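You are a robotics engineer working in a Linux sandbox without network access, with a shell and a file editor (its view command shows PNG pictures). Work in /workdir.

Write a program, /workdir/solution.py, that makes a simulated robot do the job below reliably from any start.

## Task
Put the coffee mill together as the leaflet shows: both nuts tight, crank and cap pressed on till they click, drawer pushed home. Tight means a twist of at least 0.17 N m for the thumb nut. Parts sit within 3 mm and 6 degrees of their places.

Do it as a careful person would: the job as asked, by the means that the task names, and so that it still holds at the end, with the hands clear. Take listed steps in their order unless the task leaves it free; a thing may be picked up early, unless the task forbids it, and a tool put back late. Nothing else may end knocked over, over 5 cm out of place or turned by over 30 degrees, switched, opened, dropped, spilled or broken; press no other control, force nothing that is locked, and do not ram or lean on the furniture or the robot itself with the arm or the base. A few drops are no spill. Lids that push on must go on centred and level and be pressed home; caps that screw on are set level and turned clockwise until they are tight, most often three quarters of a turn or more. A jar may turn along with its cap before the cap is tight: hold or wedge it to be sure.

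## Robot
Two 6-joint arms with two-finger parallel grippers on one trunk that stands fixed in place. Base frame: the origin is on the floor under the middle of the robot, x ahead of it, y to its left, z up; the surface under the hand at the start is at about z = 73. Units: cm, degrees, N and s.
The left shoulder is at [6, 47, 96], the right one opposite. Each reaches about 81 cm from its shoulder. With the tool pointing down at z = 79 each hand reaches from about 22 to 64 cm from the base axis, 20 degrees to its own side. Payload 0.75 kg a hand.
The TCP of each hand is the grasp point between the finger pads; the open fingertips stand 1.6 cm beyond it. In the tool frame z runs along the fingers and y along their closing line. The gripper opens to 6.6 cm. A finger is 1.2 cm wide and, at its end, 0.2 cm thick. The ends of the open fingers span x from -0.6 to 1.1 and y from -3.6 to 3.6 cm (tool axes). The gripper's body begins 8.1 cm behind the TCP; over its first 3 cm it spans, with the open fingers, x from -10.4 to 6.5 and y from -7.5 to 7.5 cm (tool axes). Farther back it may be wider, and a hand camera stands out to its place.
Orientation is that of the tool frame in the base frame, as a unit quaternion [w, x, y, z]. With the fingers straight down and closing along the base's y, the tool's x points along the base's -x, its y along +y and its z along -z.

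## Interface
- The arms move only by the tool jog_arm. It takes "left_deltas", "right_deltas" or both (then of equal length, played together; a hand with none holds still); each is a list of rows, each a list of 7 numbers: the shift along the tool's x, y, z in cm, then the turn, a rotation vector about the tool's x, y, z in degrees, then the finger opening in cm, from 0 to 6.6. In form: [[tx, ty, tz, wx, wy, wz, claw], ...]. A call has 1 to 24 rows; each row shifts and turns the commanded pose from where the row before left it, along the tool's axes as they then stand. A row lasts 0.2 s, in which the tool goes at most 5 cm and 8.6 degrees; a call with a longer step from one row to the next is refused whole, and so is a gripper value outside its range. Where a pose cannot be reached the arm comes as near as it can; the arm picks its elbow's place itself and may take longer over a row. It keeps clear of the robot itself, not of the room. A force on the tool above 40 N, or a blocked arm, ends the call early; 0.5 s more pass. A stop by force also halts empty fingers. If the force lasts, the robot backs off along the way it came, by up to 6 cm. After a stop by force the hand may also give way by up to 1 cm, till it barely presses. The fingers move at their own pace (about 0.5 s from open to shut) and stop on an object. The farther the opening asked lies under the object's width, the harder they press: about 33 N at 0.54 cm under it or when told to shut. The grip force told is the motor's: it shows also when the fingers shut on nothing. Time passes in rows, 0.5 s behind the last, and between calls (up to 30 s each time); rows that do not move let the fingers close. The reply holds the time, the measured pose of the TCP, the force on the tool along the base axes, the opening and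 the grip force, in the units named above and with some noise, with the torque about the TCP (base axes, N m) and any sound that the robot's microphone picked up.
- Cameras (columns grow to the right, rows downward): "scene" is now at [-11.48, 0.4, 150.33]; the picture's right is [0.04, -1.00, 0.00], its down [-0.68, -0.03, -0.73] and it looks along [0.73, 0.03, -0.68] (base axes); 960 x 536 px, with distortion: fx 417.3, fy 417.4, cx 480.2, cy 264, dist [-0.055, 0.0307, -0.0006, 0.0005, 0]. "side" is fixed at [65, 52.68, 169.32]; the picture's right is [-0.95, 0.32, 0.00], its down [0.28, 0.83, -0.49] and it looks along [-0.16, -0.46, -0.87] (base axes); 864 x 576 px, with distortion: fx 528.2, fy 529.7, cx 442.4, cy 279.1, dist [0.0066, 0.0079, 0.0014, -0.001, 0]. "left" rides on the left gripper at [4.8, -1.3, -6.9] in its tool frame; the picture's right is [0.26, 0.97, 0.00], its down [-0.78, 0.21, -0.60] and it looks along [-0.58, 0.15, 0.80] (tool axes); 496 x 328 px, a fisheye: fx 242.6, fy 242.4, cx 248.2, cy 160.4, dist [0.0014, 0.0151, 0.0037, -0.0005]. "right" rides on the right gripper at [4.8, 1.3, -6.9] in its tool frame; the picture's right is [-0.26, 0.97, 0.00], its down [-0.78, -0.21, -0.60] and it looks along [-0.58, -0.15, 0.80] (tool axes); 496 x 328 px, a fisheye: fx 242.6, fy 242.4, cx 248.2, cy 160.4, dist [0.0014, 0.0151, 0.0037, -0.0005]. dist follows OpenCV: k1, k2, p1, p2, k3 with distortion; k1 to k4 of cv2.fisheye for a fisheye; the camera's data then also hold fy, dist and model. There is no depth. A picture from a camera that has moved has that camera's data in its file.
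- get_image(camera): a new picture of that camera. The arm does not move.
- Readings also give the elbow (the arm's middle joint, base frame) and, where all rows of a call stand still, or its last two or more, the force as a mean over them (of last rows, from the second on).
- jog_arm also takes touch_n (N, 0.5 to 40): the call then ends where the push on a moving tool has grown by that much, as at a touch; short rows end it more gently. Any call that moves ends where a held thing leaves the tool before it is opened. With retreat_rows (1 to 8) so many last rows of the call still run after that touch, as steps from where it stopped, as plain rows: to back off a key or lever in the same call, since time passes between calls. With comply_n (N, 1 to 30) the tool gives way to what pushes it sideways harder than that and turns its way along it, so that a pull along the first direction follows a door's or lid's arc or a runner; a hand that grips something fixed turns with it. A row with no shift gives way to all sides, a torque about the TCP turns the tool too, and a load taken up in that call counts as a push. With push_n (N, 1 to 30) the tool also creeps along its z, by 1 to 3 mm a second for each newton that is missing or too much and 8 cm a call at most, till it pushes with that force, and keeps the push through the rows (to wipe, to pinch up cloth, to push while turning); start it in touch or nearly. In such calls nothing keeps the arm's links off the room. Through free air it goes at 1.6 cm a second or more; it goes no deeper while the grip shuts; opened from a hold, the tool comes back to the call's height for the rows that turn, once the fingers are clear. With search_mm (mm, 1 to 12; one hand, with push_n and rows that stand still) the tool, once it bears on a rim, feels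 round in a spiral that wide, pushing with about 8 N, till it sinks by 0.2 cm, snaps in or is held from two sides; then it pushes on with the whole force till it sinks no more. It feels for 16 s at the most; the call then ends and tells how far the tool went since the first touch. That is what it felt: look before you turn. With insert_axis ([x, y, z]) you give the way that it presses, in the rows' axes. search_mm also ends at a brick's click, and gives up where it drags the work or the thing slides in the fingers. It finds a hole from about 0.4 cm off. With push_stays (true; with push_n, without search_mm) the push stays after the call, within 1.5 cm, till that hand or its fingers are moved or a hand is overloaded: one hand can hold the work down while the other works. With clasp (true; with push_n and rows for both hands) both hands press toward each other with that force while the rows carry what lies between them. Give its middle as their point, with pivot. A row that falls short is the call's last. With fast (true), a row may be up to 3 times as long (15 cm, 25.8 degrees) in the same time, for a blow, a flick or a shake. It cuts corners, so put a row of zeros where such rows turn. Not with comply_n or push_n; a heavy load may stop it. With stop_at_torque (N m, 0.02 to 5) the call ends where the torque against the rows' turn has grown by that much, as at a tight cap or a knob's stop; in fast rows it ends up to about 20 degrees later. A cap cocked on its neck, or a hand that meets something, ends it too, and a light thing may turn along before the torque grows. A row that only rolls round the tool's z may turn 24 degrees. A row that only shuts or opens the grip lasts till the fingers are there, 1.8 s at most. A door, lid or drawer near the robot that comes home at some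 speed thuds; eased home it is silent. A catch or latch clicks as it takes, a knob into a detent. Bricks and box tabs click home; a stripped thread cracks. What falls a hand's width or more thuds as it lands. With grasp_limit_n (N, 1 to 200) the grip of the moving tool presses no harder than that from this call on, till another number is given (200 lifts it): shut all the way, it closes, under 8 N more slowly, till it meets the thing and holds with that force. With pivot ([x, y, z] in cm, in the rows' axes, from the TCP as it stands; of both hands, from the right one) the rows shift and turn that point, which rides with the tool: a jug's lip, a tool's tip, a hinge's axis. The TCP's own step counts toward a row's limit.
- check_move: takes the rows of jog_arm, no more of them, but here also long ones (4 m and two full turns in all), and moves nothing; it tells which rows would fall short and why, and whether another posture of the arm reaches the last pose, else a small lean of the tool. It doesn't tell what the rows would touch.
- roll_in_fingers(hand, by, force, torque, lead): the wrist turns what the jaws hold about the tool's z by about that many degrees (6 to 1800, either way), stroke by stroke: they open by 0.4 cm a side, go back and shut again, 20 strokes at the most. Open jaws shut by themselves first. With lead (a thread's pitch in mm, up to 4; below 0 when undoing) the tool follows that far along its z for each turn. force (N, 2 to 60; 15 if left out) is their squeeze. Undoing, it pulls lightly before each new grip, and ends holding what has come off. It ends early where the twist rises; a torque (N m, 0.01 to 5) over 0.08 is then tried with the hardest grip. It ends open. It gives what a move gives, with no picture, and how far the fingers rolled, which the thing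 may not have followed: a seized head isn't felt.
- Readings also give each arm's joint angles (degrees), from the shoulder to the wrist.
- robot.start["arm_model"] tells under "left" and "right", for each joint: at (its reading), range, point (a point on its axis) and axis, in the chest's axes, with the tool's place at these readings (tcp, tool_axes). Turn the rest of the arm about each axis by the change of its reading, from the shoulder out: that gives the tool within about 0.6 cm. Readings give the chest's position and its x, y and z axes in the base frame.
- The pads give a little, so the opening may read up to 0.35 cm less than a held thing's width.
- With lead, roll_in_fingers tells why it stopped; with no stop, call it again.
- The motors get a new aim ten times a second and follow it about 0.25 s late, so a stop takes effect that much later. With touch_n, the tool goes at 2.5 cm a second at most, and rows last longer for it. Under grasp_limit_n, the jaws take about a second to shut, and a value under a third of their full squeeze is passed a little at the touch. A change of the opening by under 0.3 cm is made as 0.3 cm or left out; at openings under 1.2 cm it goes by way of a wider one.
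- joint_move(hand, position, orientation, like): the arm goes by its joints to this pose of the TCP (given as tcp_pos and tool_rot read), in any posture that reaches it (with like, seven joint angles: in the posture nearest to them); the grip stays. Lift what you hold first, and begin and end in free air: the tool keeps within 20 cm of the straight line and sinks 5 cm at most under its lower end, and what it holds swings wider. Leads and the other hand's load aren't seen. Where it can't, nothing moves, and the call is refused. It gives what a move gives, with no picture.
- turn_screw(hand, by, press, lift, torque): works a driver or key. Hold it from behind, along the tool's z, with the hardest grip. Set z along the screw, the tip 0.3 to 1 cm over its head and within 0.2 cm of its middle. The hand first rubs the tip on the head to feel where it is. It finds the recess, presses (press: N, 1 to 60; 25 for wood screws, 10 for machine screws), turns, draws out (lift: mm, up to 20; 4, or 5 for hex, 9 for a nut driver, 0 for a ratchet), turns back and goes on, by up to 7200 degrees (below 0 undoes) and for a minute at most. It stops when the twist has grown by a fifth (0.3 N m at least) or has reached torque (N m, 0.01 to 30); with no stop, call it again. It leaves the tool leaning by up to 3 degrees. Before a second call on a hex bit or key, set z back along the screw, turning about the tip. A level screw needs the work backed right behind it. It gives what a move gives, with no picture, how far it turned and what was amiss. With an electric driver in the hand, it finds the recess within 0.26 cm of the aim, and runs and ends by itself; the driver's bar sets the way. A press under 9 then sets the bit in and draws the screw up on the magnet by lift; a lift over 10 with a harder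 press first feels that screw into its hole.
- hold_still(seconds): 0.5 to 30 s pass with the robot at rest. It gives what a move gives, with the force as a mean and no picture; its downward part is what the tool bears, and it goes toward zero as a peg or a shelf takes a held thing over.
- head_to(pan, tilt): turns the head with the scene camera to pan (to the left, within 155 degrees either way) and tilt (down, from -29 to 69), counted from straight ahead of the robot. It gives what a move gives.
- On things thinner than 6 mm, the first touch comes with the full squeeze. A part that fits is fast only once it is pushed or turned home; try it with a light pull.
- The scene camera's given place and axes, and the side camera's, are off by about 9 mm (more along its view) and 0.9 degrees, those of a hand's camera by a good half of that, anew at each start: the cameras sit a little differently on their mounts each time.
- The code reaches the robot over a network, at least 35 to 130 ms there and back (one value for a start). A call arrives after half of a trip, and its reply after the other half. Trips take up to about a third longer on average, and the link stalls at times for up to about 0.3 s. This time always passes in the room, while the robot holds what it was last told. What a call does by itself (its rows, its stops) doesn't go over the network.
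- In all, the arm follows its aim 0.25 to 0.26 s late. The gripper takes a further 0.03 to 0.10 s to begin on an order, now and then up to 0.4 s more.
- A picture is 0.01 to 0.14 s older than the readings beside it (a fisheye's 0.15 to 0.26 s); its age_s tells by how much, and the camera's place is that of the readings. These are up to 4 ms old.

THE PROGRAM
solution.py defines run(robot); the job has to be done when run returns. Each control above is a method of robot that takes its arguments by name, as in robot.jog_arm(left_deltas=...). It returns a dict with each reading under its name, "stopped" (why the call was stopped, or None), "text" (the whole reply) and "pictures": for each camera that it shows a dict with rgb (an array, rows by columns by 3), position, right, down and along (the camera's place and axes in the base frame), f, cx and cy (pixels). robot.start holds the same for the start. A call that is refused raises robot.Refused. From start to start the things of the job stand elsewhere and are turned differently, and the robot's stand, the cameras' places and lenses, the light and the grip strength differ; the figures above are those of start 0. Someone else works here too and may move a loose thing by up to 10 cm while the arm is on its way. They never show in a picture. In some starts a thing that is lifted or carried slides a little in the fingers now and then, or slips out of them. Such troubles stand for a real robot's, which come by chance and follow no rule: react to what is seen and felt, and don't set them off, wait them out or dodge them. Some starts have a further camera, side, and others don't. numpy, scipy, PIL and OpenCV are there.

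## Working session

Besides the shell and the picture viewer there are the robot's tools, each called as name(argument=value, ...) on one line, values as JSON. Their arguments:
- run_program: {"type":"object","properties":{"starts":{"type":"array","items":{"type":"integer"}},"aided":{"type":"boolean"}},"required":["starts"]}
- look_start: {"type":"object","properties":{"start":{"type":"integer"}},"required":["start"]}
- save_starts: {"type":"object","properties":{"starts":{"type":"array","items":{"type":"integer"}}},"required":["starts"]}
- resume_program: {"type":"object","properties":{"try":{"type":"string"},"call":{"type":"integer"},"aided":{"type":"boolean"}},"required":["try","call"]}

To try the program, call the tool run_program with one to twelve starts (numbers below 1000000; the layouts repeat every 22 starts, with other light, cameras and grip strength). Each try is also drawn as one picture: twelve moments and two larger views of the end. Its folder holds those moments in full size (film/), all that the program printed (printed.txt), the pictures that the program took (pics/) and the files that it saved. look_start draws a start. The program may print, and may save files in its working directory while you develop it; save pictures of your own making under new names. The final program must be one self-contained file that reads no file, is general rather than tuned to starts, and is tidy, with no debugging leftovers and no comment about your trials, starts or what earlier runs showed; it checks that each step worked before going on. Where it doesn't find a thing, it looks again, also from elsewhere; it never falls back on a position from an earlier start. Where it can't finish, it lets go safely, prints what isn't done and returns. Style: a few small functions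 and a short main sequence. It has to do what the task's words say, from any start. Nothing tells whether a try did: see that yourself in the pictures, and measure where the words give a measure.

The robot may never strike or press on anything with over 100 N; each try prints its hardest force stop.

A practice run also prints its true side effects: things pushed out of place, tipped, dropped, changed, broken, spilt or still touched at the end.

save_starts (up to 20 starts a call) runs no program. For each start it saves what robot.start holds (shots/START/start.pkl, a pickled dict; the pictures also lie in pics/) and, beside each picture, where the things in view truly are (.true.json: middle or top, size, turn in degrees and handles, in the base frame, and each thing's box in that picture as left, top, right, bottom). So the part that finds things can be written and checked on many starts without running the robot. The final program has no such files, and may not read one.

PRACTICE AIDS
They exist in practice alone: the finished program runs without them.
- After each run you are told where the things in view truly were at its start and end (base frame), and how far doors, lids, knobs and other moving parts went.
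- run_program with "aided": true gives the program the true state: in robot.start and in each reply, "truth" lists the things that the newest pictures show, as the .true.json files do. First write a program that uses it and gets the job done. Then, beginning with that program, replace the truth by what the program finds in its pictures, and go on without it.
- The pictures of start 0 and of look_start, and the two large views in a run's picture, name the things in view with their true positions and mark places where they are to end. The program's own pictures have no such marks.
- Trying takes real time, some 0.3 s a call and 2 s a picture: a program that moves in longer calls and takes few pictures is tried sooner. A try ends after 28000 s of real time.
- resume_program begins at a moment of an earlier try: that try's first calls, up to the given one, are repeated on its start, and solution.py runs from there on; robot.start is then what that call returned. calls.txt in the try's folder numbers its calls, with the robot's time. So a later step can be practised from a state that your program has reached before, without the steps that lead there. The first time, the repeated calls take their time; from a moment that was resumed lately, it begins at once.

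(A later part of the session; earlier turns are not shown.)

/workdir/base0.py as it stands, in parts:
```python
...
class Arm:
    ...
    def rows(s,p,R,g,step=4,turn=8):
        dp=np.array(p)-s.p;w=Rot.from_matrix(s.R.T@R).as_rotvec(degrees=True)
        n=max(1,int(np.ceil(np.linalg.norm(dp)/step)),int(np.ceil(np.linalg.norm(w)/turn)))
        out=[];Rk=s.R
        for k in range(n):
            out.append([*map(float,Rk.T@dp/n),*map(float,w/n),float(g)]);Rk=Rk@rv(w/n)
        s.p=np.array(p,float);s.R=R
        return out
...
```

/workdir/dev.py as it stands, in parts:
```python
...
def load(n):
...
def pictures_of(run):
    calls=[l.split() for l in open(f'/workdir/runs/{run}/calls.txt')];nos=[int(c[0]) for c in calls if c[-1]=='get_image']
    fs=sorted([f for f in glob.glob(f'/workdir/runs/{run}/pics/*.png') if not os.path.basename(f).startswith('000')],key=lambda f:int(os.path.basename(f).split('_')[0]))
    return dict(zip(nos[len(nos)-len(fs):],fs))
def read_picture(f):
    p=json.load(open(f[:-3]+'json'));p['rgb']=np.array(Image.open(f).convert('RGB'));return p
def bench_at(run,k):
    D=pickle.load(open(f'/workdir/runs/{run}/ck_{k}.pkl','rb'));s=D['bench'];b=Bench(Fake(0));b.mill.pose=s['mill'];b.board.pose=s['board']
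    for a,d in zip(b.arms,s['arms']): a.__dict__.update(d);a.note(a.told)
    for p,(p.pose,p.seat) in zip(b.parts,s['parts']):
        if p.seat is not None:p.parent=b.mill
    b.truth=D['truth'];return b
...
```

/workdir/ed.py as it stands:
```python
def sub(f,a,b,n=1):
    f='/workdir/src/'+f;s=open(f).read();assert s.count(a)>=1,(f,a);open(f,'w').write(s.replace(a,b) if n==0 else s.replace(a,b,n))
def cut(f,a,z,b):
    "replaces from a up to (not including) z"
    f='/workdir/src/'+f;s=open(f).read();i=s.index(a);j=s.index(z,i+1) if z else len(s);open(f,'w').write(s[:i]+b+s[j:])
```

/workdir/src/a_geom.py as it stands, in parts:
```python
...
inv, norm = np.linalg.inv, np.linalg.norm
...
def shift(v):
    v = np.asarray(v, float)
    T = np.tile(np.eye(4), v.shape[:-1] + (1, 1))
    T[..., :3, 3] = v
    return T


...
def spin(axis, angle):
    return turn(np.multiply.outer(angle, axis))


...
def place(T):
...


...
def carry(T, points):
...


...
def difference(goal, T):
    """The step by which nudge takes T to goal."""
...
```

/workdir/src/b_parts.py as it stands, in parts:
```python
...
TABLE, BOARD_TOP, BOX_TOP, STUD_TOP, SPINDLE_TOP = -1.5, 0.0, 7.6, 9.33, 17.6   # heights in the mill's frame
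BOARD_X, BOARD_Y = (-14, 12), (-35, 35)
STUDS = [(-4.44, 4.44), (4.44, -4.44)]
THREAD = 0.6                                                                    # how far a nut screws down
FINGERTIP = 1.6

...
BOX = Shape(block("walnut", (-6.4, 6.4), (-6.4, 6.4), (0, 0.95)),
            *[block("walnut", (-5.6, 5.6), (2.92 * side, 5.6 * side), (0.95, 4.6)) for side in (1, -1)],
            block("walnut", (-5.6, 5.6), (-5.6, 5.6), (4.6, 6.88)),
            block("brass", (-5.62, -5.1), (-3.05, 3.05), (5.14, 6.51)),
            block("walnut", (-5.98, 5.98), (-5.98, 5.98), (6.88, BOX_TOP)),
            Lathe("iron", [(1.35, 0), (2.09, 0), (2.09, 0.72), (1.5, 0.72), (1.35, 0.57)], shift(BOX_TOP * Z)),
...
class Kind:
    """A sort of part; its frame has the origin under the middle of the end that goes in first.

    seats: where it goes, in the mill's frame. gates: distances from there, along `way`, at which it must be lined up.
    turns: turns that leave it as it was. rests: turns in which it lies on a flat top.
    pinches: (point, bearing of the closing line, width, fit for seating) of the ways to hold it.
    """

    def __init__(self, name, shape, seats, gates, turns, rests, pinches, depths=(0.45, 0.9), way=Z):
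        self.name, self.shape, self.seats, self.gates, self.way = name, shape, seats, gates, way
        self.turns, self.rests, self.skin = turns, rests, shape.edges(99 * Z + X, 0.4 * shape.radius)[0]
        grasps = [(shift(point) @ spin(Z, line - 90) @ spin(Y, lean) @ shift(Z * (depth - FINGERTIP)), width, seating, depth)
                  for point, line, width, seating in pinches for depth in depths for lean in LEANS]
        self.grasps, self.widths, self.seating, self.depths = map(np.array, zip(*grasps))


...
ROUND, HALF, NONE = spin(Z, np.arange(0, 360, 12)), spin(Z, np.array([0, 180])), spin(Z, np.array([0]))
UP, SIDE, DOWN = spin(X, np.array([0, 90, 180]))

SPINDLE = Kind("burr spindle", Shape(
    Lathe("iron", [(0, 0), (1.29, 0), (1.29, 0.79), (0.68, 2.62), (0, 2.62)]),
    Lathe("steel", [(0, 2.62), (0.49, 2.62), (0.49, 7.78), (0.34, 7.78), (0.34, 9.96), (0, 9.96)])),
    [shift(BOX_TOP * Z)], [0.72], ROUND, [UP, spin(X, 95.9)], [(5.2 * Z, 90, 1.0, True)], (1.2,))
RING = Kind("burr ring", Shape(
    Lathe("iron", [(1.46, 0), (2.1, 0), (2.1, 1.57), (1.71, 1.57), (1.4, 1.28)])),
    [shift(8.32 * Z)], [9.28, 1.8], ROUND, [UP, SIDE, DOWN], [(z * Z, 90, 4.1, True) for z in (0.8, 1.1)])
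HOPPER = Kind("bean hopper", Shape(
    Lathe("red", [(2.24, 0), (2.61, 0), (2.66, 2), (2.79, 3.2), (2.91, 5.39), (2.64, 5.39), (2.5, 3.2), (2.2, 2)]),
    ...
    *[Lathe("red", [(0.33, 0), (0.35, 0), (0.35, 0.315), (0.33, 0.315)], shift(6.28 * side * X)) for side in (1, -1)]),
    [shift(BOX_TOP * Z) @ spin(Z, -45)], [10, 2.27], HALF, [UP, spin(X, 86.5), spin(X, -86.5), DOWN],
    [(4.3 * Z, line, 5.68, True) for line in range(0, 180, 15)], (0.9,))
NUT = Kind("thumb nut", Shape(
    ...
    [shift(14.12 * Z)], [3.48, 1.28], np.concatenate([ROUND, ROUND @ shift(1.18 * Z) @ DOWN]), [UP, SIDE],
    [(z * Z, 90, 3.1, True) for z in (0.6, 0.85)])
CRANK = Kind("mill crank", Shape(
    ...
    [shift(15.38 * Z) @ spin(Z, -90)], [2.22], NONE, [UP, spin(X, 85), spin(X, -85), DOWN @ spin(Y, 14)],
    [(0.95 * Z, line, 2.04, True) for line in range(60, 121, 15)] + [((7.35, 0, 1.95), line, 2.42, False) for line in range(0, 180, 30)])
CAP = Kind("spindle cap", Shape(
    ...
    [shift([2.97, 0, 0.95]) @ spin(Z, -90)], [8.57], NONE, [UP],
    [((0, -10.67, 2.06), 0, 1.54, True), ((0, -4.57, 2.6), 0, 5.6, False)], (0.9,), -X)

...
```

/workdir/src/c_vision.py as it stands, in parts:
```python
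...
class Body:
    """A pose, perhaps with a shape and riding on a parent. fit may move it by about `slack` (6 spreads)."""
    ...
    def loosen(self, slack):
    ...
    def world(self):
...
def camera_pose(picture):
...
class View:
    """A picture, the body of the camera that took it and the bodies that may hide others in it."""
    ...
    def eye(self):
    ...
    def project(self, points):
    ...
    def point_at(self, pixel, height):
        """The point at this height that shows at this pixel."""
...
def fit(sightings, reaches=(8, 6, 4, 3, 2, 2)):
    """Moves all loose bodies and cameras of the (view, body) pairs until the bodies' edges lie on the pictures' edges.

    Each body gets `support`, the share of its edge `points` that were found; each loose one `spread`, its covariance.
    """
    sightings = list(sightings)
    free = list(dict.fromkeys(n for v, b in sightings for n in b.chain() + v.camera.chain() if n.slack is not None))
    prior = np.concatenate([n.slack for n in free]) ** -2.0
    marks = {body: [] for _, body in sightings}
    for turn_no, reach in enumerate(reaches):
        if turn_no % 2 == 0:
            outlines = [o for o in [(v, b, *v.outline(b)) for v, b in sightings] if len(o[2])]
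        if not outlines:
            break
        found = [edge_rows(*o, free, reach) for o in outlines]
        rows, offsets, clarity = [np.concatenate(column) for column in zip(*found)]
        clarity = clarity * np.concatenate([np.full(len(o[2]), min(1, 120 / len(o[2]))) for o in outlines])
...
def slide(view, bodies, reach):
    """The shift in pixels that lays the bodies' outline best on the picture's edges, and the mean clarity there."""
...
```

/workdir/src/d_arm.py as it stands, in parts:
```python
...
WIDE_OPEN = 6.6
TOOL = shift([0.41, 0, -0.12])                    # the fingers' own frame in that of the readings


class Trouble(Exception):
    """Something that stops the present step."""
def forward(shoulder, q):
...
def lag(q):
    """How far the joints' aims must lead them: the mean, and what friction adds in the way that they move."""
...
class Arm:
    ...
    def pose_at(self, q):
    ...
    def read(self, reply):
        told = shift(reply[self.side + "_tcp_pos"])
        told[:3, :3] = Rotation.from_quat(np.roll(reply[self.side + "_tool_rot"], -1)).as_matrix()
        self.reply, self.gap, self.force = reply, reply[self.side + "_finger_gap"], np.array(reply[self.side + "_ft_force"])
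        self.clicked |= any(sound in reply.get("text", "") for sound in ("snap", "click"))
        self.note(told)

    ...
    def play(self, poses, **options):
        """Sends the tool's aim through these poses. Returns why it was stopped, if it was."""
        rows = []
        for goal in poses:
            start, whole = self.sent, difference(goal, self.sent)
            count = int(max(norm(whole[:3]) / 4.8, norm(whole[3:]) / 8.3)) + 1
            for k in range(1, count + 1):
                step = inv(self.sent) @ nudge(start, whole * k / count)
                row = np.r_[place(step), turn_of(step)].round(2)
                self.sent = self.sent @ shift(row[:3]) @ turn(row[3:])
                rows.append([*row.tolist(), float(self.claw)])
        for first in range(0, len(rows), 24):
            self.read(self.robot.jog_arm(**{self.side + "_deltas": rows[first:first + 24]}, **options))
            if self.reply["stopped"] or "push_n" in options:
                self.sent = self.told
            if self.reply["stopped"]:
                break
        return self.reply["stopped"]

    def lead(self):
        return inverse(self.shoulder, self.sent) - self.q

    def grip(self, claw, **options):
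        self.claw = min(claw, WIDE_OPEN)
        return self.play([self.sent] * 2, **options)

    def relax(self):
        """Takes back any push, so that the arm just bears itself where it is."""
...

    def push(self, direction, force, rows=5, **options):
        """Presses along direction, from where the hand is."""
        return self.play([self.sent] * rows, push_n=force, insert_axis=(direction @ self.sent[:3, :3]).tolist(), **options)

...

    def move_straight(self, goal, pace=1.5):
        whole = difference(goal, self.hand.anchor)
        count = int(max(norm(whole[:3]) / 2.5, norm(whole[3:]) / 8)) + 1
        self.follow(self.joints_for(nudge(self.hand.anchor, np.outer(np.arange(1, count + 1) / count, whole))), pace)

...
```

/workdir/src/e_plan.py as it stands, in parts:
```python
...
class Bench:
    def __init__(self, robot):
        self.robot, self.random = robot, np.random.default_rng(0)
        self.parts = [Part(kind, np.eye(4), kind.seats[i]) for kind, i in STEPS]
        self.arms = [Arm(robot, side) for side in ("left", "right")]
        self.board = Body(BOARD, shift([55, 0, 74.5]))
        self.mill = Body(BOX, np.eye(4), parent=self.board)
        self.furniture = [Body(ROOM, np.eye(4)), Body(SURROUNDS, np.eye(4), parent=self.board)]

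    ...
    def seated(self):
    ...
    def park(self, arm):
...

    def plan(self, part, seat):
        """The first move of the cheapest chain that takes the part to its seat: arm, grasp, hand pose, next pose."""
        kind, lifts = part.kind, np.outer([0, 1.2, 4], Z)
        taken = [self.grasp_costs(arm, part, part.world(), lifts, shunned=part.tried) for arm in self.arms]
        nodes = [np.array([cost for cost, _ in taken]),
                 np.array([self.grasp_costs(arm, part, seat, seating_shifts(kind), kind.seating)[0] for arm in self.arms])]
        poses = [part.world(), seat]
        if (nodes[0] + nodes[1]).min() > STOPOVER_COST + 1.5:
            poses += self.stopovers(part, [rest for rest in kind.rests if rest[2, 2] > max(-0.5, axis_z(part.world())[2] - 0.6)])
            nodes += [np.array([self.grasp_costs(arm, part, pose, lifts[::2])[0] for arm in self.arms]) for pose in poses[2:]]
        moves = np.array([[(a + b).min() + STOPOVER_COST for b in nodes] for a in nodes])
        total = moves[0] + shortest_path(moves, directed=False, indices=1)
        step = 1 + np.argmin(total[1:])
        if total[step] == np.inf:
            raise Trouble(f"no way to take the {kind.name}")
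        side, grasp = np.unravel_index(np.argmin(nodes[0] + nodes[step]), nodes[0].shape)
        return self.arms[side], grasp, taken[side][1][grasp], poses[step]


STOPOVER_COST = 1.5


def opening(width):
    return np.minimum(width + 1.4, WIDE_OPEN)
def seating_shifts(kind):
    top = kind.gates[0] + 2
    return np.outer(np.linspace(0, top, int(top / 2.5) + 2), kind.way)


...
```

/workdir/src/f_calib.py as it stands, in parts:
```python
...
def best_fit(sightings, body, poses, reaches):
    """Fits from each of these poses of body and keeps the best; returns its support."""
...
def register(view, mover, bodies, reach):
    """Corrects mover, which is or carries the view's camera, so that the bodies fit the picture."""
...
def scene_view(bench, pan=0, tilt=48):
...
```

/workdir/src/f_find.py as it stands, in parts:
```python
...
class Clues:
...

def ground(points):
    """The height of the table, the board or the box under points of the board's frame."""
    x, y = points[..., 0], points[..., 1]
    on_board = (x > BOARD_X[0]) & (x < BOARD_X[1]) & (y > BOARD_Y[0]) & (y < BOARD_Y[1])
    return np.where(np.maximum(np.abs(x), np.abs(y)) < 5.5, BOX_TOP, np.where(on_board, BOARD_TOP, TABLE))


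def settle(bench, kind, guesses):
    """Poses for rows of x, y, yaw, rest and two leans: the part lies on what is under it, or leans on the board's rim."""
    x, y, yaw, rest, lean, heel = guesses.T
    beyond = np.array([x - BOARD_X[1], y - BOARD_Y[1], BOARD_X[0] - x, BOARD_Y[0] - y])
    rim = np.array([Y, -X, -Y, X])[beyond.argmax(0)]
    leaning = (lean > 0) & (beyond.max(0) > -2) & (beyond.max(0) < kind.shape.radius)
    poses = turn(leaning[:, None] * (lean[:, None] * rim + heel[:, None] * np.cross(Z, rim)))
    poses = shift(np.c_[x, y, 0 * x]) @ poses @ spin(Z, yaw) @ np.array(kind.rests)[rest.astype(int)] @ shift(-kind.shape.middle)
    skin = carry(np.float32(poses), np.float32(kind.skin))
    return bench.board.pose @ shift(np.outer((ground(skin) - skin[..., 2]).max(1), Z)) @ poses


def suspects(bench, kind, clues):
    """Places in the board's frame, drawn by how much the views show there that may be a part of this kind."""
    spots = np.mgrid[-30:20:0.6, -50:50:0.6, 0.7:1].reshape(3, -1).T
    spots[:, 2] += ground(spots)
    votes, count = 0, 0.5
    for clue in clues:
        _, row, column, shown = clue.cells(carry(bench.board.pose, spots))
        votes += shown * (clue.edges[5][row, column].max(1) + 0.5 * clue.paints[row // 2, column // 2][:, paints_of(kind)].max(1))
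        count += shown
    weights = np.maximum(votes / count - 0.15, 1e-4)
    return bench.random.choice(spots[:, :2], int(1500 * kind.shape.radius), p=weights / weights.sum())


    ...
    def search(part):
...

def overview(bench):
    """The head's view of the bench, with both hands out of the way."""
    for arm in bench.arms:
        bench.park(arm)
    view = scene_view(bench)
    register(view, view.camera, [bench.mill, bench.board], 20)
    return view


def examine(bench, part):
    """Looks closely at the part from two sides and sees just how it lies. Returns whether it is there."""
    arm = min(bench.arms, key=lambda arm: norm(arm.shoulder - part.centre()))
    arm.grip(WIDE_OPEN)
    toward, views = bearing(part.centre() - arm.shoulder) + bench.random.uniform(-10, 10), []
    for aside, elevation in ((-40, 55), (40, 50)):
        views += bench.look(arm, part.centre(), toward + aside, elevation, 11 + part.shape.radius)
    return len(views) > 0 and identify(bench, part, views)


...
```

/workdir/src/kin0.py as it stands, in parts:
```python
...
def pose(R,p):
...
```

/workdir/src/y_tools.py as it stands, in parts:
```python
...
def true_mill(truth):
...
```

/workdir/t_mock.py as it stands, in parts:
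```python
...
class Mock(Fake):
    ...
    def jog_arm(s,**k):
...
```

```bash
cd /workdir && sed -n '/CHECKPOINT 6 /,$p' runs/037_start12/log.txt | grep "claw 0.0\|nut z\|TROUBLE" | grep -v "jog l" | sed 's/ \+/ /g' | cut -d' ' -f2,5- | cut -c1-150 | awk 'NR<8 || NR>42' | head -48
```

```text
627 nut z 0.74 sup 0.80 true [ 4.5 -4.3 9.4] tilt 0 yaw 122.0 err [-0.05 -0.11 0.14] mill [ 0.2 -0.24 -1.12]
633 jog r 8 claw 0.0 pos [58.7, -4.21, 83.95] F [11.2, 5.4, -8.3] M [0.01, 0.29, 0.19] gap 2.36 33.0 
637 jog r 8 claw 0.0 pos [58.77, -4.16, 84.04] F [8.8, 4.6, -5.7] M [-0.04, 0.26, 0.18] gap 2.36 33.0 
639 jog r 8 claw 0.0 pos [58.72, -4.34, 83.95] F [6.6, 1.3, -6.3] M [-0.04, 0.18, 0.16] gap 2.32 32.8 
646 jog r 8 claw 0.0 pos [58.73, -4.29, 83.6] F [12.0, 6.9, -9.3] M [-0.04, 0.32, 0.16] gap 2.32 33.6 
648 jog r 8 claw 0.0 pos [58.8, -4.29, 84.24] F [9.8, 4.9, -5.7] M [-0.07, 0.27, 0.14] gap 2.32 33.1 
650 nut z 0.70 sup 0.80 true [ 4.5 -4.3 9.4] tilt 0 yaw -39.0 err [-0.06 -0.11 0.1 ] mill [ 0.31 -0.29 -0.64]
716 nut z 0.41 sup 0.83 true [ 4.4 -4.4 9.1] tilt 0 yaw 115.0 err [-0. -0.06 0.11] mill [ 0.69 -0.75 1.36]
717 jog r 9 claw 0.0 pos [59.46, -4.46, 83.99] F [11.0, 6.7, -7.6] M [-0.02, 0.26, 0.19] gap 2.32 33.2 
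719 jog r 8 claw 0.0 pos [59.44, -4.61, 83.87] F [7.7, 2.1, -6.1] M [-0.04, 0.22, 0.12] gap 2.32 33.0 
721 jog r 9 claw 0.0 pos [59.5, -4.57, 83.95] F [7.3, 2.8, -5.8] M [-0.06, 0.23, 0.12] gap 2.32 33.4 
723 jog r 9 claw 0.0 pos [59.52, -4.54, 83.91] F [13.3, 6.9, -8.1] M [0.04, 0.21, 0.16] gap 2.32 33.0 
725 jog r 9 claw 0.0 pos [59.47, -4.64, 83.97] F [9.5, 5.2, -8.0] M [-0.01, 0.24, 0.14] gap 2.32 32.8 
727 nut z 0.40 sup 0.81 true [ 4.4 -4.4 9.1] tilt 0 yaw -41.0 err [ 0.07 -0.07 0.1 ] mill [ 0.7 -0.81 2.1 ]
728 jog r 8 claw 0.0 pos [59.5, -4.63, 83.89] F [7.8, 2.1, -4.9] M [-0.02, 0.23, 0.17] gap 2.36 32.5 
730 jog r 9 claw 0.0 pos [59.55, -4.56, 83.92] F [12.3, 6.8, -6.7] M [-0.02, 0.2, 0.26] gap 2.36 32.5 
732 jog r 9 claw 0.0 pos [59.53, -4.59, 83.71] F [12.2, 6.8, -7.9] M [0.03, 0.22, 0.16] gap 2.36 32.4 
734 jog r 9 claw 0.0 pos [59.51, -4.66, 84.04] F [10.0, 4.1, -4.2] M [-0.12, 0.14, 0.21] gap 2.36 33.0 
736 jog r 9 claw 0.0 pos [59.51, -4.65, 83.89] F [11.9, 5.8, -5.8] M [-0.14, 0.22, 0.27] gap 2.36 32.7 
738 nut z 0.34 sup 0.79 true [ 4.3 -4.5 9. ] tilt 0 yaw 166.0 err [0.08 0.02 0.13] mill [ 0.76 -0.84 1.85]
739 jog r 9 claw 0.0 pos [59.56, -4.61, 84.02] F [4.9, 0.7, -3.0] M [0.0, 0.28, 0.13] gap 2.36 32.5 
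741 jog r 9 claw 0.0 pos [59.56, -4.61, 83.81] F [5.5, 1.5, -4.6] M [0.03, 0.2, 0.14] gap 2.36 33.1 
743 jog r 9 claw 0.0 pos [59.59, -4.64, 83.71] F [6.7, 2.9, -5.5] M [-0.03, 0.22, 0.14] gap 2.4 33.0 
745 jog r 9 claw 0.0 pos [59.61, -4.59, 83.72] F [8.7, 4.5, -5.8] M [-0.04, 0.23, 0.15] gap 2.4 32.9 
747 jog r 9 claw 0.0 pos [59.57, -4.64, 83.85] F [6.4, 1.9, -4.7] M [-0.02, 0.21, 0.13] gap 2.4 32.6 
749 nut z 0.30 sup 0.80 true [ 4.4 -4.4 9. ] tilt 0 yaw 10.0 err [ 0.07 -0.07 0.09] mill [ 0.84 -0.86 2.34]
750 jog r 8 claw 0.0 pos [59.63, -4.64, 83.73] F [5.9, 1.1, -4.6] M [-0.07, 0.29, 0.14] gap 2.4 32.9 
752 jog r 9 claw 0.0 pos [59.74, -4.59, 83.83] F [8.1, 3.3, -5.2] M [0.12, 0.14, 0.16] gap 2.4 32.9 
754 jog r 9 claw 0.0 pos [59.66, -4.72, 83.8] F [7.5, 4.6, -4.4] M [-0.24, 0.1, 0.2] gap 2.36 33.3 
756 jog r 9 claw 0.0 pos [59.76, -4.59, 83.69] F [14.8, 7.8, -8.2] M [-0.05, 0.27, 0.21] gap 2.36 33.1 
758 jog r 9 claw 0.0 pos [59.73, -4.65, 83.8] F [10.7, 4.4, -6.5] M [0.06, 0.21, 0.19] gap 2.36 32.8 
760 nut z 0.24 sup 0.79 true [ 4.4 -4.3 8.9] tilt 0 yaw -149.0 err [ 0.04 -0.09 0.13] mill [ 0.88 -0.9 3.03]
763 jog r 9 claw 0.0 pos [59.7, -4.75, 83.42] F [4.8, -0.8, -3.4] M [-0.07, 0.23, 0.18] gap 2.32 33.5 
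765 jog r 9 claw 0.0 pos [59.81, -4.66, 83.62] F [7.5, 2.8, -4.2] M [-0.15, 0.19, 0.26] gap 2.32 32.8 
767 jog r 9 claw 0.0 pos [59.88, -4.75, 83.57] F [10.9, 5.3, -5.6] M [-0.24, 0.16, 0.25] gap 2.32 33.0 
769 jog r 9 claw 0.0 pos [59.83, -4.81, 83.59] F [6.3, 1.5, -3.3] M [-0.21, 0.1, 0.26] gap 2.32 33.0 
771 jog r 9 claw 0.0 pos [59.96, -4.68, 83.65] F [9.0, 3.3, -5.4] M [-0.07, 0.22, 0.15] gap 2.32 33.3 
773 nut z 0.18 sup 0.80 true [ 4.3 -4.4 8.9] tilt 0 yaw 54.0 err [ 0.12 -0.04 0.07] mill [ 1.02 -0.96 3.86]
774 jog r 9 claw 0.0 pos [59.93, -4.68, 83.56] F [8.5, 3.6, -4.3] M [-0.21, 0.19, 0.28] gap 2.32 32.9 
776 jog r 9 claw 0.0 pos [60.1, -4.46, 83.61] F [16.1, 8.7, -10.0] M [-0.06, 0.29, 0.18] gap 2.32 33.6 
778 jog r 9 claw 0.0 pos [59.97, -4.7, 83.63] F [7.4, 2.1, -5.5] M [0.09, 0.0, 0.19] gap 2.32 32.9 
780 jog r 9 claw 0.0 pos [59.95, -4.77, 83.56] F [7.9, 2.7, -4.8] M [-0.05, 0.17, 0.19] gap 2.32 32.7 
782 jog r 9 claw 0.0 pos [60.04, -4.57, 83.67] F [17.2, 9.9, -10.2] M [0.14, 0.12, 0.21] gap 2.32 33.0 
784 nut z 0.16 sup 0.78 true [ 4.4 -4.4 8.8] tilt 0 yaw -98.0 err [ 0.02 -0.01 0.16] mill [ 1.08 -1.05 4.15]
785 jog r 9 claw 0.0 pos [59.94, -4.73, 83.74] F [8.9, 3.4, -5.0] M [-0.03, 0.31, 0.19] gap 2.32 33.1 
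789 jog r 8 claw 0.0 pos [59.89, -4.96, 83.44] F [7.2, 3.0, -5.2] M [-0.08, 0.25, 0.23] gap 2.32 33.0 
793 jog r 8 claw 0.0 pos [59.89, -5.03, 83.49] F [8.5, 3.3, -6.7] M [0.02, 0.15, 0.19] gap 2.32 32.9 
795 jog r 9 claw 0.0 pos [59.99, -4.88, 83.7] F [8.1, 2.2, -5.4] M [0.07, 0.19, 0.19] gap 2.32 32.9 
```

```bash
cd /workdir && awk '$1>=793 && $1<=842' runs/037_start12/log.txt | sed 's/ \+/ /g' | cut -d' ' -f2,5- | grep -v "followed" | cut -c1-140 | head -50; ls runs/037_start12/o_*nut* | tail -4
```

```text
793 jog r 8 claw 0.0 pos [59.89, -5.03, 83.49] F [8.5, 3.3, -6.7] M [0.02, 0.15, 0.19] gap 2.32 32.9 
794 jog r 11 claw 3.4 pos [60.66, -5.37, 83.41] F [-13.0, -5.6, 2.0] M [0.09, -0.06, -0.14] gap 3.44 0.1 
795 jog r 9 claw 0.0 pos [59.99, -4.88, 83.7] F [8.1, 2.2, -5.4] M [0.07, 0.19, 0.19] gap 2.32 32.9 
796 jog r 10 claw 3.4 pos [60.6, -5.48, 83.43] F [-9.9, -4.3, 1.9] M [0.1, -0.1, -0.14] gap 3.44 0.0 
797 jog r 1 claw 3.4 pos [60.41, -5.58, 83.09] F [-3.8, -1.9, 0.2] M [0.1, -0.07, -0.13] gap 3.44 0.1 
797 eased True 1 [ 0.15 0.21 -0.15] left [0.34 0.3 0.2 0.15 0.36 1.09]
798 jog r 8 claw 0.0 pos [59.97, -4.98, 83.38] F [9.1, 3.3, -5.0] M [-0.1, 0.25, 0.35] gap 2.32 32.8 
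799 jog r 10 claw 3.4 pos [60.41, -5.36, 83.43] F [-17.7, -7.9, 2.1] M [0.12, -0.13, -0.21] gap 3.44 0.0 
800 nut z 0.11 sup 0.75 true [ 4.4 -4.3 8.8] tilt 0 yaw 116.0 err [ 0.01 -0.11 0.1 ] mill [ 1.17 -1.12 4.53]
801 jog r 1 claw 3.4 pos [60.39, -5.6, 83.2] F [-16.7, -8.0, 2.0] M [0.13, -0.12, -0.17] gap 3.44 0.1 
802 jog r 1 claw 3.4 pos [60.46, -5.72, 83.14] F [-5.0, -2.8, 1.5] M [0.11, -0.13, -0.15] gap 3.44 0.0 
803 jog r 1 claw 3.4 pos [60.44, -5.75, 83.11] F [5.0, 2.6, 2.0] M [0.08, 0.03, -0.02] gap 3.44 0.1 
803 eased True 3 [ 0.49 0.11 -0.15] left [0.45 0.43 0.15 0.56 0.39 1.12]
804 jog r 8 claw 0.0 pos [60.07, -5.09, 83.39] F [3.2, -2.0, -4.5] M [0.11, 0.2, 0.52] gap 2.32 32.9 
805 jog r 10 claw 3.4 pos [60.45, -5.55, 83.31] F [-6.7, -3.1, 1.2] M [0.13, -0.05, -0.15] gap 3.44 0.2 
806 jog r 1 claw 3.4 pos [60.45, -5.56, 83.3] F [-5.8, -2.4, 1.2] M [0.11, -0.05, -0.14] gap 3.44 0.0 
807 jog r 1 claw 3.4 pos [60.45, -5.72, 83.28] F [-11.0, -5.0, 2.5] M [0.15, -0.13, -0.15] gap 3.44 0.5 
808 jog r 1 claw 3.4 pos [60.49, -5.89, 83.16] F [-15.9, -7.5, 3.4] M [0.15, -0.13, -0.16] gap 3.44 0.7 
809 jog r 1 claw 3.4 pos [60.44, -5.97, 82.93] F [5.3, 3.6, 1.4] M [0.0, 0.1, 0.15] gap 3.44 0.9 
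809 eased True 4 [ 0.42 0.26 -0.05] left [0.45 0.64 0.34 0.86 0.53 1.03]
810 jog r 8 claw 0.0 pos [60.86, -5.67, 83.93] F [-5.5, -2.2, 1.8] M [0.0, -0.24, -0.13] gap 0.0 25.5 !!['stopped in row 8 (right hand): the
810 TROUBLE in screw_down the right arm was stopped: stopped in row 8 (right hand): the held thing left the tool; the commanded pose is now 
810 > recover 
811 jog l 2 claw 0.0 pos [55.4, 4.79, 82.84] F [1.0, -1.1, 12.1] M [-0.35, -0.17, 0.14] gap 0.0 25.2 
812 jog l 2 claw 0.8 pos [55.52, 4.96, 82.84] F [4.6, -3.1, 12.8] M [-0.25, -0.13, 0.13] gap 0.76 0.0 
813 jog l 8 claw 0.8 pos [54.71, 6.32, 83.62] F [14.2, -11.7, -4.0] M [-0.2, -0.2, 0.11] gap 0.8 0.0 
814 jog r 2 claw 0.0 pos [60.92, -5.57, 84.22] F [4.0, 3.4, -5.7] M [-0.06, -0.01, 0.09] gap 0.0 25.5 
815 jog r 2 claw 0.8 pos [61.0, -5.76, 84.22] F [2.4, 1.0, -5.4] M [0.03, 0.18, 0.14] gap 0.8 0.1 
816 jog r 11 claw 0.8 pos [60.27, -7.19, 89.29] F [11.7, 8.2, -5.1] M [0.06, -0.13, -0.23] gap 0.8 0.1 
817 jog l 7 claw 0.8 pos [53.67, 7.22, 94.86] F [13.3, -8.6, -0.4] M [0.0, -0.09, -0.02] gap 0.8 0.0 
818 jog l 24 claw 0.8 pos [33.37, 40.49, 102.15] F [6.3, -1.5, 1.9] M [-0.14, -0.19, 0.01] gap 0.8 0.0 
819 jog l 1 claw 0.8 pos [33.34, 40.5, 102.14] F [7.4, -1.6, 0.8] M [-0.13, -0.23, 0.02] gap 0.8 0.1 
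820 jog r 24 claw 0.8 pos [35.26, -38.79, 103.63] F [7.1, 2.6, 2.0] M [0.18, -0.18, -0.01] gap 0.8 0.1 
821 jog r 2 claw 0.8 pos [33.68, -40.46, 104.0] F [6.6, 2.8, 1.5] M [0.16, -0.2, -0.01] gap 0.8 0.0 
821 > screw_down 
822 jog r 2 claw 3.4 pos [33.58, -40.52, 104.0] F [2.6, 0.2, -0.9] M [0.18, -0.23, 0.02] gap 3.4 0.0 
822 > hold_down 
823 jog l 2 claw 0.0 pos [33.22, 40.64, 102.11] F [6.2, -2.1, 2.4] M [0.1, 0.07, 0.03] gap 0.0 25.6 
824 jog l 24 claw 0.0 pos [55.36, 3.78, 84.88] F [-11.1, 8.4, 1.1] M [0.25, 0.17, -0.08] gap 0.0 25.5 
825 jog l 1 claw 0.0 pos [55.45, 3.7, 84.91] F [-11.2, 9.1, 1.7] M [0.11, 0.07, -0.05] gap 0.0 25.7 
826 jog l 4 claw 0.0 pos [55.65, 3.54, 83.15] F [1.9, -2.2, 7.6] M [0.2, 0.17, -0.09] gap 0.0 26.2 
827 jog l 1 claw 0.0 pos [55.72, 3.5, 83.12] F [1.0, -1.4, 10.7] M [0.15, 0.07, -0.03] gap 0.0 25.4 
828 jog l 1 claw 0.0 pos [55.71, 3.5, 83.11] F [4.7, -4.3, 14.3] M [0.19, 0.19, -0.04] gap 0.0 25.9 
828 eased False 2 [ 0.03 0.19 -1.05] left [-0.04 0.2 -1.01 0.86 0.57 -0.19]
829 jog l 5 claw 0.0 {'push_n': 20, 'insert_axis': [0.531213427365762, -0.054829988351948994, 0.8454619843397128], 'push_stays': True} pos [
830 jog r 24 claw 3.4 pos [58.4, -9.03, 93.86] F [-13.3, -6.3, 0.3] M [-0.12, 0.1, 0.22] gap 3.4 0.0 
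831 jog r 5 claw 3.4 pos [60.67, -5.17, 90.41] F [-15.3, -8.2, 3.1] M [-0.14, 0.04, 0.25] gap 3.4 0.1 
832 jog r 4 claw 3.4 pos [60.93, -5.11, 87.61] F [-17.0, -7.8, 2.6] M [0.09, -0.13, -0.26] gap 3.4 0.0 
833 jog r 5 claw 3.4 pos [60.76, -5.17, 84.58] F [-10.9, -4.6, 3.3] M [0.02, -0.04, -0.06] gap 3.4 0.2 
834 nut z 0.05 sup 0.23 true [ 4.5 -4.3 8.8] tilt 0 yaw 98.0 err [-0.07 -0.09 0.04] mill [ 1.07 -1.12 5.18]
runs/037_start12/o_0705_nut.jpg
runs/037_start12/o_0738_nut.jpg
runs/037_start12/o_0773_nut.jpg
runs/037_start12/o_0834_nut.jpg
```

```bash
cd /workdir && grep -h "  sits " runs/03[4567]_start*/log.txt | python3 -c "
import sys,re,collections,numpy as np
d=collections.defaultdict(list)
for l in sys.stdin:
    m=re.search(r'sits (\w+ \w+) (\w+) \[(.*?)\] sup ([\d.]+) (\d+)',l)
    if m: v=np.array(m[3].split(),float);d[m[1],m[2]].append((float(m[4]),int(m[5]),v[2],np.hypot(*v[:2])))
for k in sorted(d): a=np.array(d[k]);print(k,len(a),'sup',np.percentile(a[:,0],[0,5,50]).round(2),'pts',a[:,1].min(),'z',np.percentile(a[:,2],[0,50,100]).round(2),'aside',a[:,3].max().round(2))
"; grep -h "nut z" runs/037_start*/log.txt | python3 -c "
import sys,re,numpy as np
print(np.percentile([float(re.search(r'sup ([\d.]+)',l)[1]) for l in sys.stdin],[0,1,2,5,10,50]))"
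```

```text
('bean hopper', 'True') 22 sup [0.52 0.65 0.7 ] pts 419.0 z [0.06 0.1  0.13] aside 0.13
('burr ring', 'True') 22 sup [0.57 0.58 0.66] pts 250.0 z [0.   0.05 0.07] aside 0.22
('burr spindle', 'True') 22 sup [0.38 0.42 0.57] pts 176.0 z [-0.01  0.07  0.13] aside 0.25
('grounds drawer', 'False') 2 sup [0.46 0.46 0.5 ] pts 174.0 z [-0.21 -0.02  0.17] aside 0.36
('grounds drawer', 'True') 1 sup [0.56 0.56 0.56] pts 195.0 z [0.16 0.16 0.16] aside 0.17
('hopper lid', 'False') 7 sup [0.13 0.13 0.14] pts 181.0 z [-2.41  0.54  0.57] aside 7.71
('hopper lid', 'True') 13 sup [0.55 0.55 0.75] pts 108.0 z [0.01 0.06 0.12] aside 0.09
('mill crank', 'True') 9 sup [0.47 0.47 0.55] pts 235.0 z [0.17 0.18 0.21] aside 0.16
('setting collar', 'True') 13 sup [0.67 0.71 0.75] pts 156.0 z [0.02 0.04 0.06] aside 0.09
('spindle cap', 'True') 8 sup [0.59 0.61 0.66] pts 90.0 z [0.06 0.12 0.2 ] aside 0.17
('thumb nut', 'False') 1 sup [0.2 0.2 0.2] pts 136.0 z [0.04 0.04 0.04] aside 0.35
('thumb nut', 'True') 38 sup [0.57 0.63 0.72] pts 44.0 z [0.   0.05 0.1 ] aside 0.12
[0.03   0.12   0.1214 0.15   0.16   0.68  ]
```

```bash
cd /workdir && rm -rf bak/src_2210 && cp -r src bak/src_2210 && cat > e1.py <<'E'
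from ed import *
# ---- arm
sub('d_arm.py','''TOOL = shift([0.41, 0, -0.12])                    # the fingers' own frame in that of the readings
''','''TOOL = shift([0.41, 0, -0.12])                              # the fingers' own frame in that of the readings
SOFTNESS = np.array([0.115, 0.115, 0.1, 0.4, 0.26, 0.5])    # degrees that a joint gives for each N cm per degree
''')
sub('d_arm.py','''        self.reply, self.gap, self.force = reply, reply[self.side + "_finger_gap"], np.array(reply[self.side + "_ft_force"])
''','''        self.gap, self.force, self.torque = [np.array(reply[self.side + name]) for name in ("_finger_gap", "_ft_force", "_torque")]
''')
cut('d_arm.py','''            self.read(self.robot.jog_arm(''','''    def lead(self)''','''            reply = self.robot.jog_arm(**{self.side + "_deltas": rows[first:first + 24]}, **options)
            self.read(reply)
            if reply["stopped"] or options:
                self.sent = self.told
            if reply["stopped"]:
                return reply["stopped"]
        return None

''')
sub('d_arm.py','''    def grip(self, claw, **options):
        self.claw = min(claw, WIDE_OPEN)
        return self.play([self.sent] * 2, **options)
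''','''    def grip(self, claw):
        self.claw = min(claw, WIDE_OPEN)
        self.play([self.sent] * 2)
''')
cut('d_arm.py','''    def push(self, direction''','''    def move_straight''','''    def feel_for_hole(self):
        """Presses the load down lightly and moves it round in a spiral until it sinks."""
        self.play([self.sent] * 3, push_n=6, search_mm=4, insert_axis=(-self.sent[2, :3]).tolist())
        self.relax()

    def follow(self, path, pace=3.5, claw=None, force=None):
        """Sets the claw, then moves by these joints at `pace` cm a row, leading each by its sag and play.

        A hand that is in touch with something is given the force with which it is to press on that.
        """
        poses, q, lead = [], self.q, self.lead()
        if claw is not None:
            self.claw, poses = claw, [self.sent]
        for goal in path:
            moves, (sag, play) = np.tanh((goal - q) / 0.3), lag(goal)
            before, lead = lead, sag + play * moves + np.clip(lead - sag, -play, play) * (1 - np.abs(moves))
            thrust = 0 if force is None else SOFTNESS * (place(self.pose_at(goal + np.eye(6)) - self.pose_at(goal)) @ force)
            count = int(norm((goal - q) * [1.1, 1.1, 0.8, 0.45, 0.45, 0.45]) / pace) + 1
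            steps = np.linspace(q, goal, count + 1)[int(np.abs(lead - before).max() < 0.2):]
            poses += list(forward(self.shoulder, steps + lead + thrust))
            q = goal
        stopped = self.play(poses + poses[-1:])
        if stopped:
            raise Trouble(f"the {self.side} arm was {stopped.split(';')[0]}")
        if force is None:
            self.sent = forward(self.shoulder, self.q + 0.8 * self.lead() + 0.2 * lead)

''')
# ---- fit with nothing to see
sub('c_vision.py','''    prior = np.concatenate([n.slack for n in free]) ** -2.0
''','''    prior = np.ravel([n.slack for n in free]) ** -2.0
''')
# ---- parts
sub('b_parts.py','''    pinches: (point, bearing of the closing line, width, fit for seating) of the ways to hold it.
    """

    def __init__(self, name, shape, seats, gates, turns, rests, pinches, depths=(0.45, 0.9), way=Z):
        self.name, self.shape, self.seats, self.gates, self.way = name, shape, seats, gates, way
''','''    pinches: (point, closing line, width, fit for seating) of the ways to hold it.
    proud: how far it stands out of its seat until it is screwed or pushed home.
    """

    def __init__(self, name, shape, seats, gates, turns, rests, pinches, depths=(0.45, 0.9), way=Z, proud=0.0):
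        self.name, self.shape, self.seats, self.gates, self.way, self.proud = name, shape, seats, gates, way, proud
''')
sub('b_parts.py','shift(point) @ spin(Z, line - 90) @ spin(Y, lean)','shift(point) @ line @ spin(Y, lean)')
sub('b_parts.py','''UP, SIDE, DOWN = spin(X, np.array([0, 90, 180]))
''','''UP, SIDE, DOWN = spin(X, np.array([0, 90, 180]))
ACROSS, ENDWISE = UP, SIDE                                                      # closing lines: along a part's y or z
''')
sub('b_parts.py','''THREAD = 0.6                                                                    # how far a nut screws down
''','')
sub('b_parts.py','(5.2 * Z, 90,','(5.2 * Z, ACROSS,')
sub('b_parts.py','(z * Z, 90,','(z * Z, ACROSS,',0)
sub('b_parts.py','[10, 2.27], HALF','[10, 2.27, 1.73], HALF')
sub('b_parts.py','(4.3 * Z, line, 5.68','(4.3 * Z, spin(Z, line), 5.68')
sub('b_parts.py','''[shift([*at, 8.62]) for at in STUDS], [0.71], ROUND, [UP, SIDE, DOWN], [(z * Z, ACROSS, 2.4, True) for z in (0.7, 1.0, 1.2)])''',
'''[shift([*at, 8.02]) for at in STUDS], [1.31], ROUND, [UP, SIDE, DOWN],
    [(z * Z, ACROSS, 2.4, True) for z in (0.7, 1.0, 1.2)] + [(0.78 * Z, ENDWISE, 1.55, False)], proud=0.6)''')
sub('b_parts.py','''for z in (0.6, 0.85)])''','''for z in (0.6, 0.85)] + [(0.59 * Z, ENDWISE, 1.18, False)])''')
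sub('b_parts.py','''    [(0.95 * Z, line, 2.04, True) for line in range(60, 121, 15)] + [((7.35, 0, 1.95), line, 2.42, False) for line in range(0, 180, 30)])''',
'''    [(0.95 * Z, spin(Z, line), 2.04, True) for line in range(-30, 31, 15)]
    + [((7.35, 0, 1.95), spin(Z, line), 2.42, False) for line in range(0, 180, 30)] + [((7.35, 0, 1.62), ENDWISE, 3.24, False)])''')
sub('b_parts.py','''ROUND, [UP, SIDE, DOWN], [(z * Z, ACROSS, 1.8, True) for z in (0.7, 0.95)])''','''ROUND, [UP, SIDE, DOWN],
    [(z * Z, ACROSS, 1.8, True) for z in (0.7, 0.95)] + [(0.9 * Z, ENDWISE, 1.8, False)])''')
sub('b_parts.py','''[((0, -10.67, 2.06), 0, 1.54, True), ((0, -4.57, 2.6), 0, 5.6, False)], (0.9,), -X)''','''[((0, -10.67, 2.06), spin(Z, -90), 1.54, True), ((0, -4.57, 2.6), spin(Z, -90), 5.6, False)], (0.9,), -X, proud=4.2)''')
# ---- plan
sub('e_plan.py','''        self.mill = Body(BOX, np.eye(4), parent=self.board)
''','''        self.mill, self.head = Body(BOX, np.eye(4), parent=self.board), None
''')
sub('e_plan.py','''    def plan(self, part, seat):
        """The first move of the cheapest chain that takes the part to its seat: arm, grasp, hand pose, next pose."""
''','''    def plan(self, part, seat, toll):
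        """The first move (arm, grasp, hand pose, next pose) of the best chain to the part's seat, with a toll on each move."""
''')
sub('e_plan.py','STOPOVER_COST + 1.5','toll + 1.5');sub('e_plan.py','(a + b).min() + STOPOVER_COST','(a + b).min() + toll')
sub('e_plan.py','''STOPOVER_COST = 1.5


''','')
sub('e_plan.py','''    return np.outer(np.linspace(0, top, int(top / 2.5) + 2), kind.way)''','''    return np.outer(np.linspace(kind.proud, top, int(top / 2.5) + 2), kind.way)''')
# ---- find
sub('f_find.py','''def ground(points):
    """The height of the table, the board or the box under points of the board's frame."""
    x, y = points[..., 0], points[..., 1]
    on_board = (x > BOARD_X[0]) & (x < BOARD_X[1]) & (y > BOARD_Y[0]) & (y < BOARD_Y[1])
    return np.where(np.maximum(np.abs(x), np.abs(y)) < 5.5, BOX_TOP, np.where(on_board, BOARD_TOP, TABLE))
''','''def ground(bench, points):
    """The height of the table, the board or the box under points of the board's frame."""
    x, y, (box_x, box_y, _) = points[..., 0], points[..., 1], np.float32(place(bench.mill.pose))
    on_board = (x > BOARD_X[0]) & (x < BOARD_X[1]) & (y > BOARD_Y[0]) & (y < BOARD_Y[1])
    return np.where(np.maximum(np.abs(x - box_x), np.abs(y - box_y)) < 5.5, BOX_TOP, np.where(on_board, BOARD_TOP, TABLE))
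''')
sub('f_find.py','ground(skin)','ground(bench, skin)');sub('f_find.py','ground(spots)','ground(bench, spots)')
cut('f_find.py','def overview(bench)','def examine','''def follow_mill(bench, view):
    """Sees in the head's view where the board and the box have slid to."""
    board, mill, box = bench.board, bench.mill, bench.mill.world()
    fit([(view, board.loosen((1, 1, 0.01, 0.01, 0.01, 1)))], (6, 4, 3, 2))
    board.loosen(None)
    mill.pose = start = inv(board.pose) @ box
    middle, guesses = carry(box, 5 * Z), []
    for yaw in range(-24, 25, 6):
        mill.pose = start @ spin(Z, yaw)
        pixels, score = slide(view, [mill], 45)
        guesses.append((score, inv(board.pose) @ shift(view.point_at(view.project(middle) + pixels, middle[2]) - middle) @ mill.world()))
    guesses.sort(key=lambda guess: -guess[0])
    mill.pose = start
    best_fit([(view, mill.loosen((9, 9, 0.01, 0.01, 0.01, 20)))], mill, [start] + [pose for _, pose in guesses[:3]], (6, 4, 3, 2))
    mill.loosen(None)


def overview(bench):
    """The head's view of the bench, with both hands out of the way. The first one corrects the head's camera."""
    for arm in bench.arms:
        bench.park(arm)
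    view = scene_view(bench)
    if bench.head is None:
        register(view, view.camera, [bench.mill, bench.board], 20)
        bench.head = view.camera.loosen(None)
    view.camera, view.screens = bench.head, view.screens + bench.seated()
    follow_mill(bench, view)
    return view


''')
E
python3 e1.py && cat > t_mill.py <<'E'
from dev import *
def one(run):
    P=pictures_of(run);sc=[(n,f) for n,f in P.items() if 'scene' in f];out=[]
    b=bench_at(run,0);D0=pickle.load(open(f'runs/{run}/ck_0.pkl','rb'));F=D0['F']
    def view(f):
        p=read_picture(f);return View(p,Body(None,camera_pose(p),(.9,.9)),[b.mill,b.board])
    v=view(sc[1][1]);register(v,v.camera,[b.mill,b.board],20);head=v.camera.loosen(None);B0=b.board.pose
    for k in range(1,15):
        try: D=pickle.load(open(f'runs/{run}/ck_{k}.pkl','rb'))
        except OSError: break
        nx=[(n,f) for n,f in sc if D['count']<n<D['count']+12]
        if not nx: continue
        c=bench_at(run,k);b.parts=c.parts
        for p in b.seated():p.parent=b.mill
        v=view(nx[0][1]);v.camera=head;v.screens+=b.seated();t=time.time();follow_mill(b,v)
        M=inv(F)@true_mill(D['truth']['mill box']);E=inv(B0)@b.mill.world()
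        out.append('%d: true %s err %s sup %.2f board %s %.1fs'%(k,difference(M,np.eye(4))[[0,1,5]],difference(E,M)[[0,1,5]],b.mill.support,difference(inv(B0)@b.board.pose,np.eye(4))[[0,1,5]],time.time()-t))
    return run+'\n  '+'\n  '.join(out[:1]+out[3:6]+out[-1:])
if __name__=='__main__':
    from multiprocessing import Pool
    with Pool(2) as P:
        for r in P.imap(one,['037_start%d'%n for n in (11,14,17,18,20,21)]):print(r)
E
python3 t_mill.py
```

```text
037_start11
  1: true [0. 0. 0.] err [-0.02  0.   -0.13] sup 0.57 board [0.02 0.   0.02] 0.4s
  5: true [-0.7  2.8 -9. ] err [ 0.02 -0.08 -0.11] sup 0.62 board [ 0.12  0.16 -0.05] 0.3s
  7: true [ 0.   2.2 -7. ] err [ 0.01 -0.11  0.27] sup 0.55 board [ 0.19  0.13 -0.09] 0.3s
  8: true [ 0.   2.2 -7. ] err [ 0.   -0.1   0.33] sup 0.57 board [ 0.19  0.13 -0.08] 0.3s
  13: true [ 0.   2.2 -7. ] err [-0.05 -0.09  0.15] sup 0.56 board [ 0.19  0.13 -0.08] 0.3s
037_start14
  1: true [0. 0. 0.] err [0.06 0.   0.03] sup 0.65 board [-0.01  0.   -0.  ] 0.4s
  5: true [-0.2  0.8 -1. ] err [-0.03 -0.01  0.56] sup 0.59 board [ 0.4  -0.51 -0.02] 0.3s
  5: true [-0.2  0.8 -1. ] err [-0.03 -0.01  0.56] sup 0.59 board [ 0.4  -0.51 -0.02] 0.3s
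037_start17
  1: true [0. 0. 0.] err [ 0.1  -0.02 -0.09] sup 0.65 board [-0.02  0.02  0.04] 0.3s
  5: true [0.1 0.5 1. ] err [ 0.12  0.01 -0.01] sup 0.62 board [0.09 0.05 0.03] 0.3s
  7: true [ 3.5 -1.1 14. ] err [ 0.2  -0.06  0.49] sup 0.66 board [ 0.49 -0.23 -0.05] 0.3s
  8: true [ 4.3 -0.6 16. ] err [ 0.13  0.02 -0.09] sup 0.62 board [ 0.53 -0.19 -0.05] 0.3s
  13: true [ 4.3 -0.6 16. ] err [ 0.12  0.02 -0.1 ] sup 0.63 board [ 0.53 -0.19 -0.04] 0.3s
037_start18
  1: true [0. 0. 0.] err [ 0.07 -0.01 -0.03] sup 0.63 board [-0.01  0.02  0.04] 0.3s
  5: true [-0.1  0.2 -1. ] err [ 0.07 -0.09 -0.7 ] sup 0.57 board [-0.    0.02  0.02] 0.3s
  7: true [ 2.  -4.2  3. ] err [ 0.11  0.02 -0.3 ] sup 0.61 board [ 0.24 -0.15 -0.14] 0.3s
  8: true [ 2.  -4.1  3. ] err [ 0.09 -0.08 -0.26] sup 0.60 board [ 0.23 -0.15 -0.15] 0.3s
  13: true [ 2.  -4.1  3. ] err [ 0.09 -0.08 -0.11] sup 0.61 board [ 0.24 -0.15 -0.13] 0.3s
037_start20
  1: true [0. 0. 0.] err [ 0.05 -0.03 -0.03] sup 0.65 board [-0.    0.02 -0.  ] 0.3s
  5: true [ 0.5  0.7 -2. ] err [ 0.08 -0.01  0.48] sup 0.66 board [0.08 0.09 0.02] 0.3s
  7: true [-1.4 -3.  -1. ] err [ 0.12 -0.01  0.52] sup 0.67 board [0.1  0.1  0.02] 0.3s
  8: true [-1.8 -3.2 -5. ] err [ 0.12 -0.04  0.37] sup 0.68 board [0.09 0.1  0.  ] 0.3s
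  13: true [-1.8 -3.2 -5. ] err [ 0.12 -0.04  0.37] sup 0.68 board [0.09 0.1  0.  ] 0.3s
037_start21
  1: true [0. 0. 0.] err [ 0.01 -0.   -0.05] sup 0.65 board [-0.   -0.01  0.01] 0.3s
  5: true [ 0.6  0.7 -4. ] err [-0.02 -0.03 -0.03] sup 0.58 board [0.1  0.05 0.05] 0.3s
  7: true [ -3.4  -2.5 -26. ] err [ 0.04 -0.07 -0.04] sup 0.60 board [0.04 0.04 0.03] 0.3s
  8: true [ -3.4  -2.5 -26. ] err [-0.01 -0.04 -0.13] sup 0.60 board [0.03 0.03 0.03] 0.3s
  13: true [ -3.4  -2.5 -26. ] err [-0.01 -0.05 -0.16] sup 0.60 board [0.03 0.03 0.03] 0.3s
```

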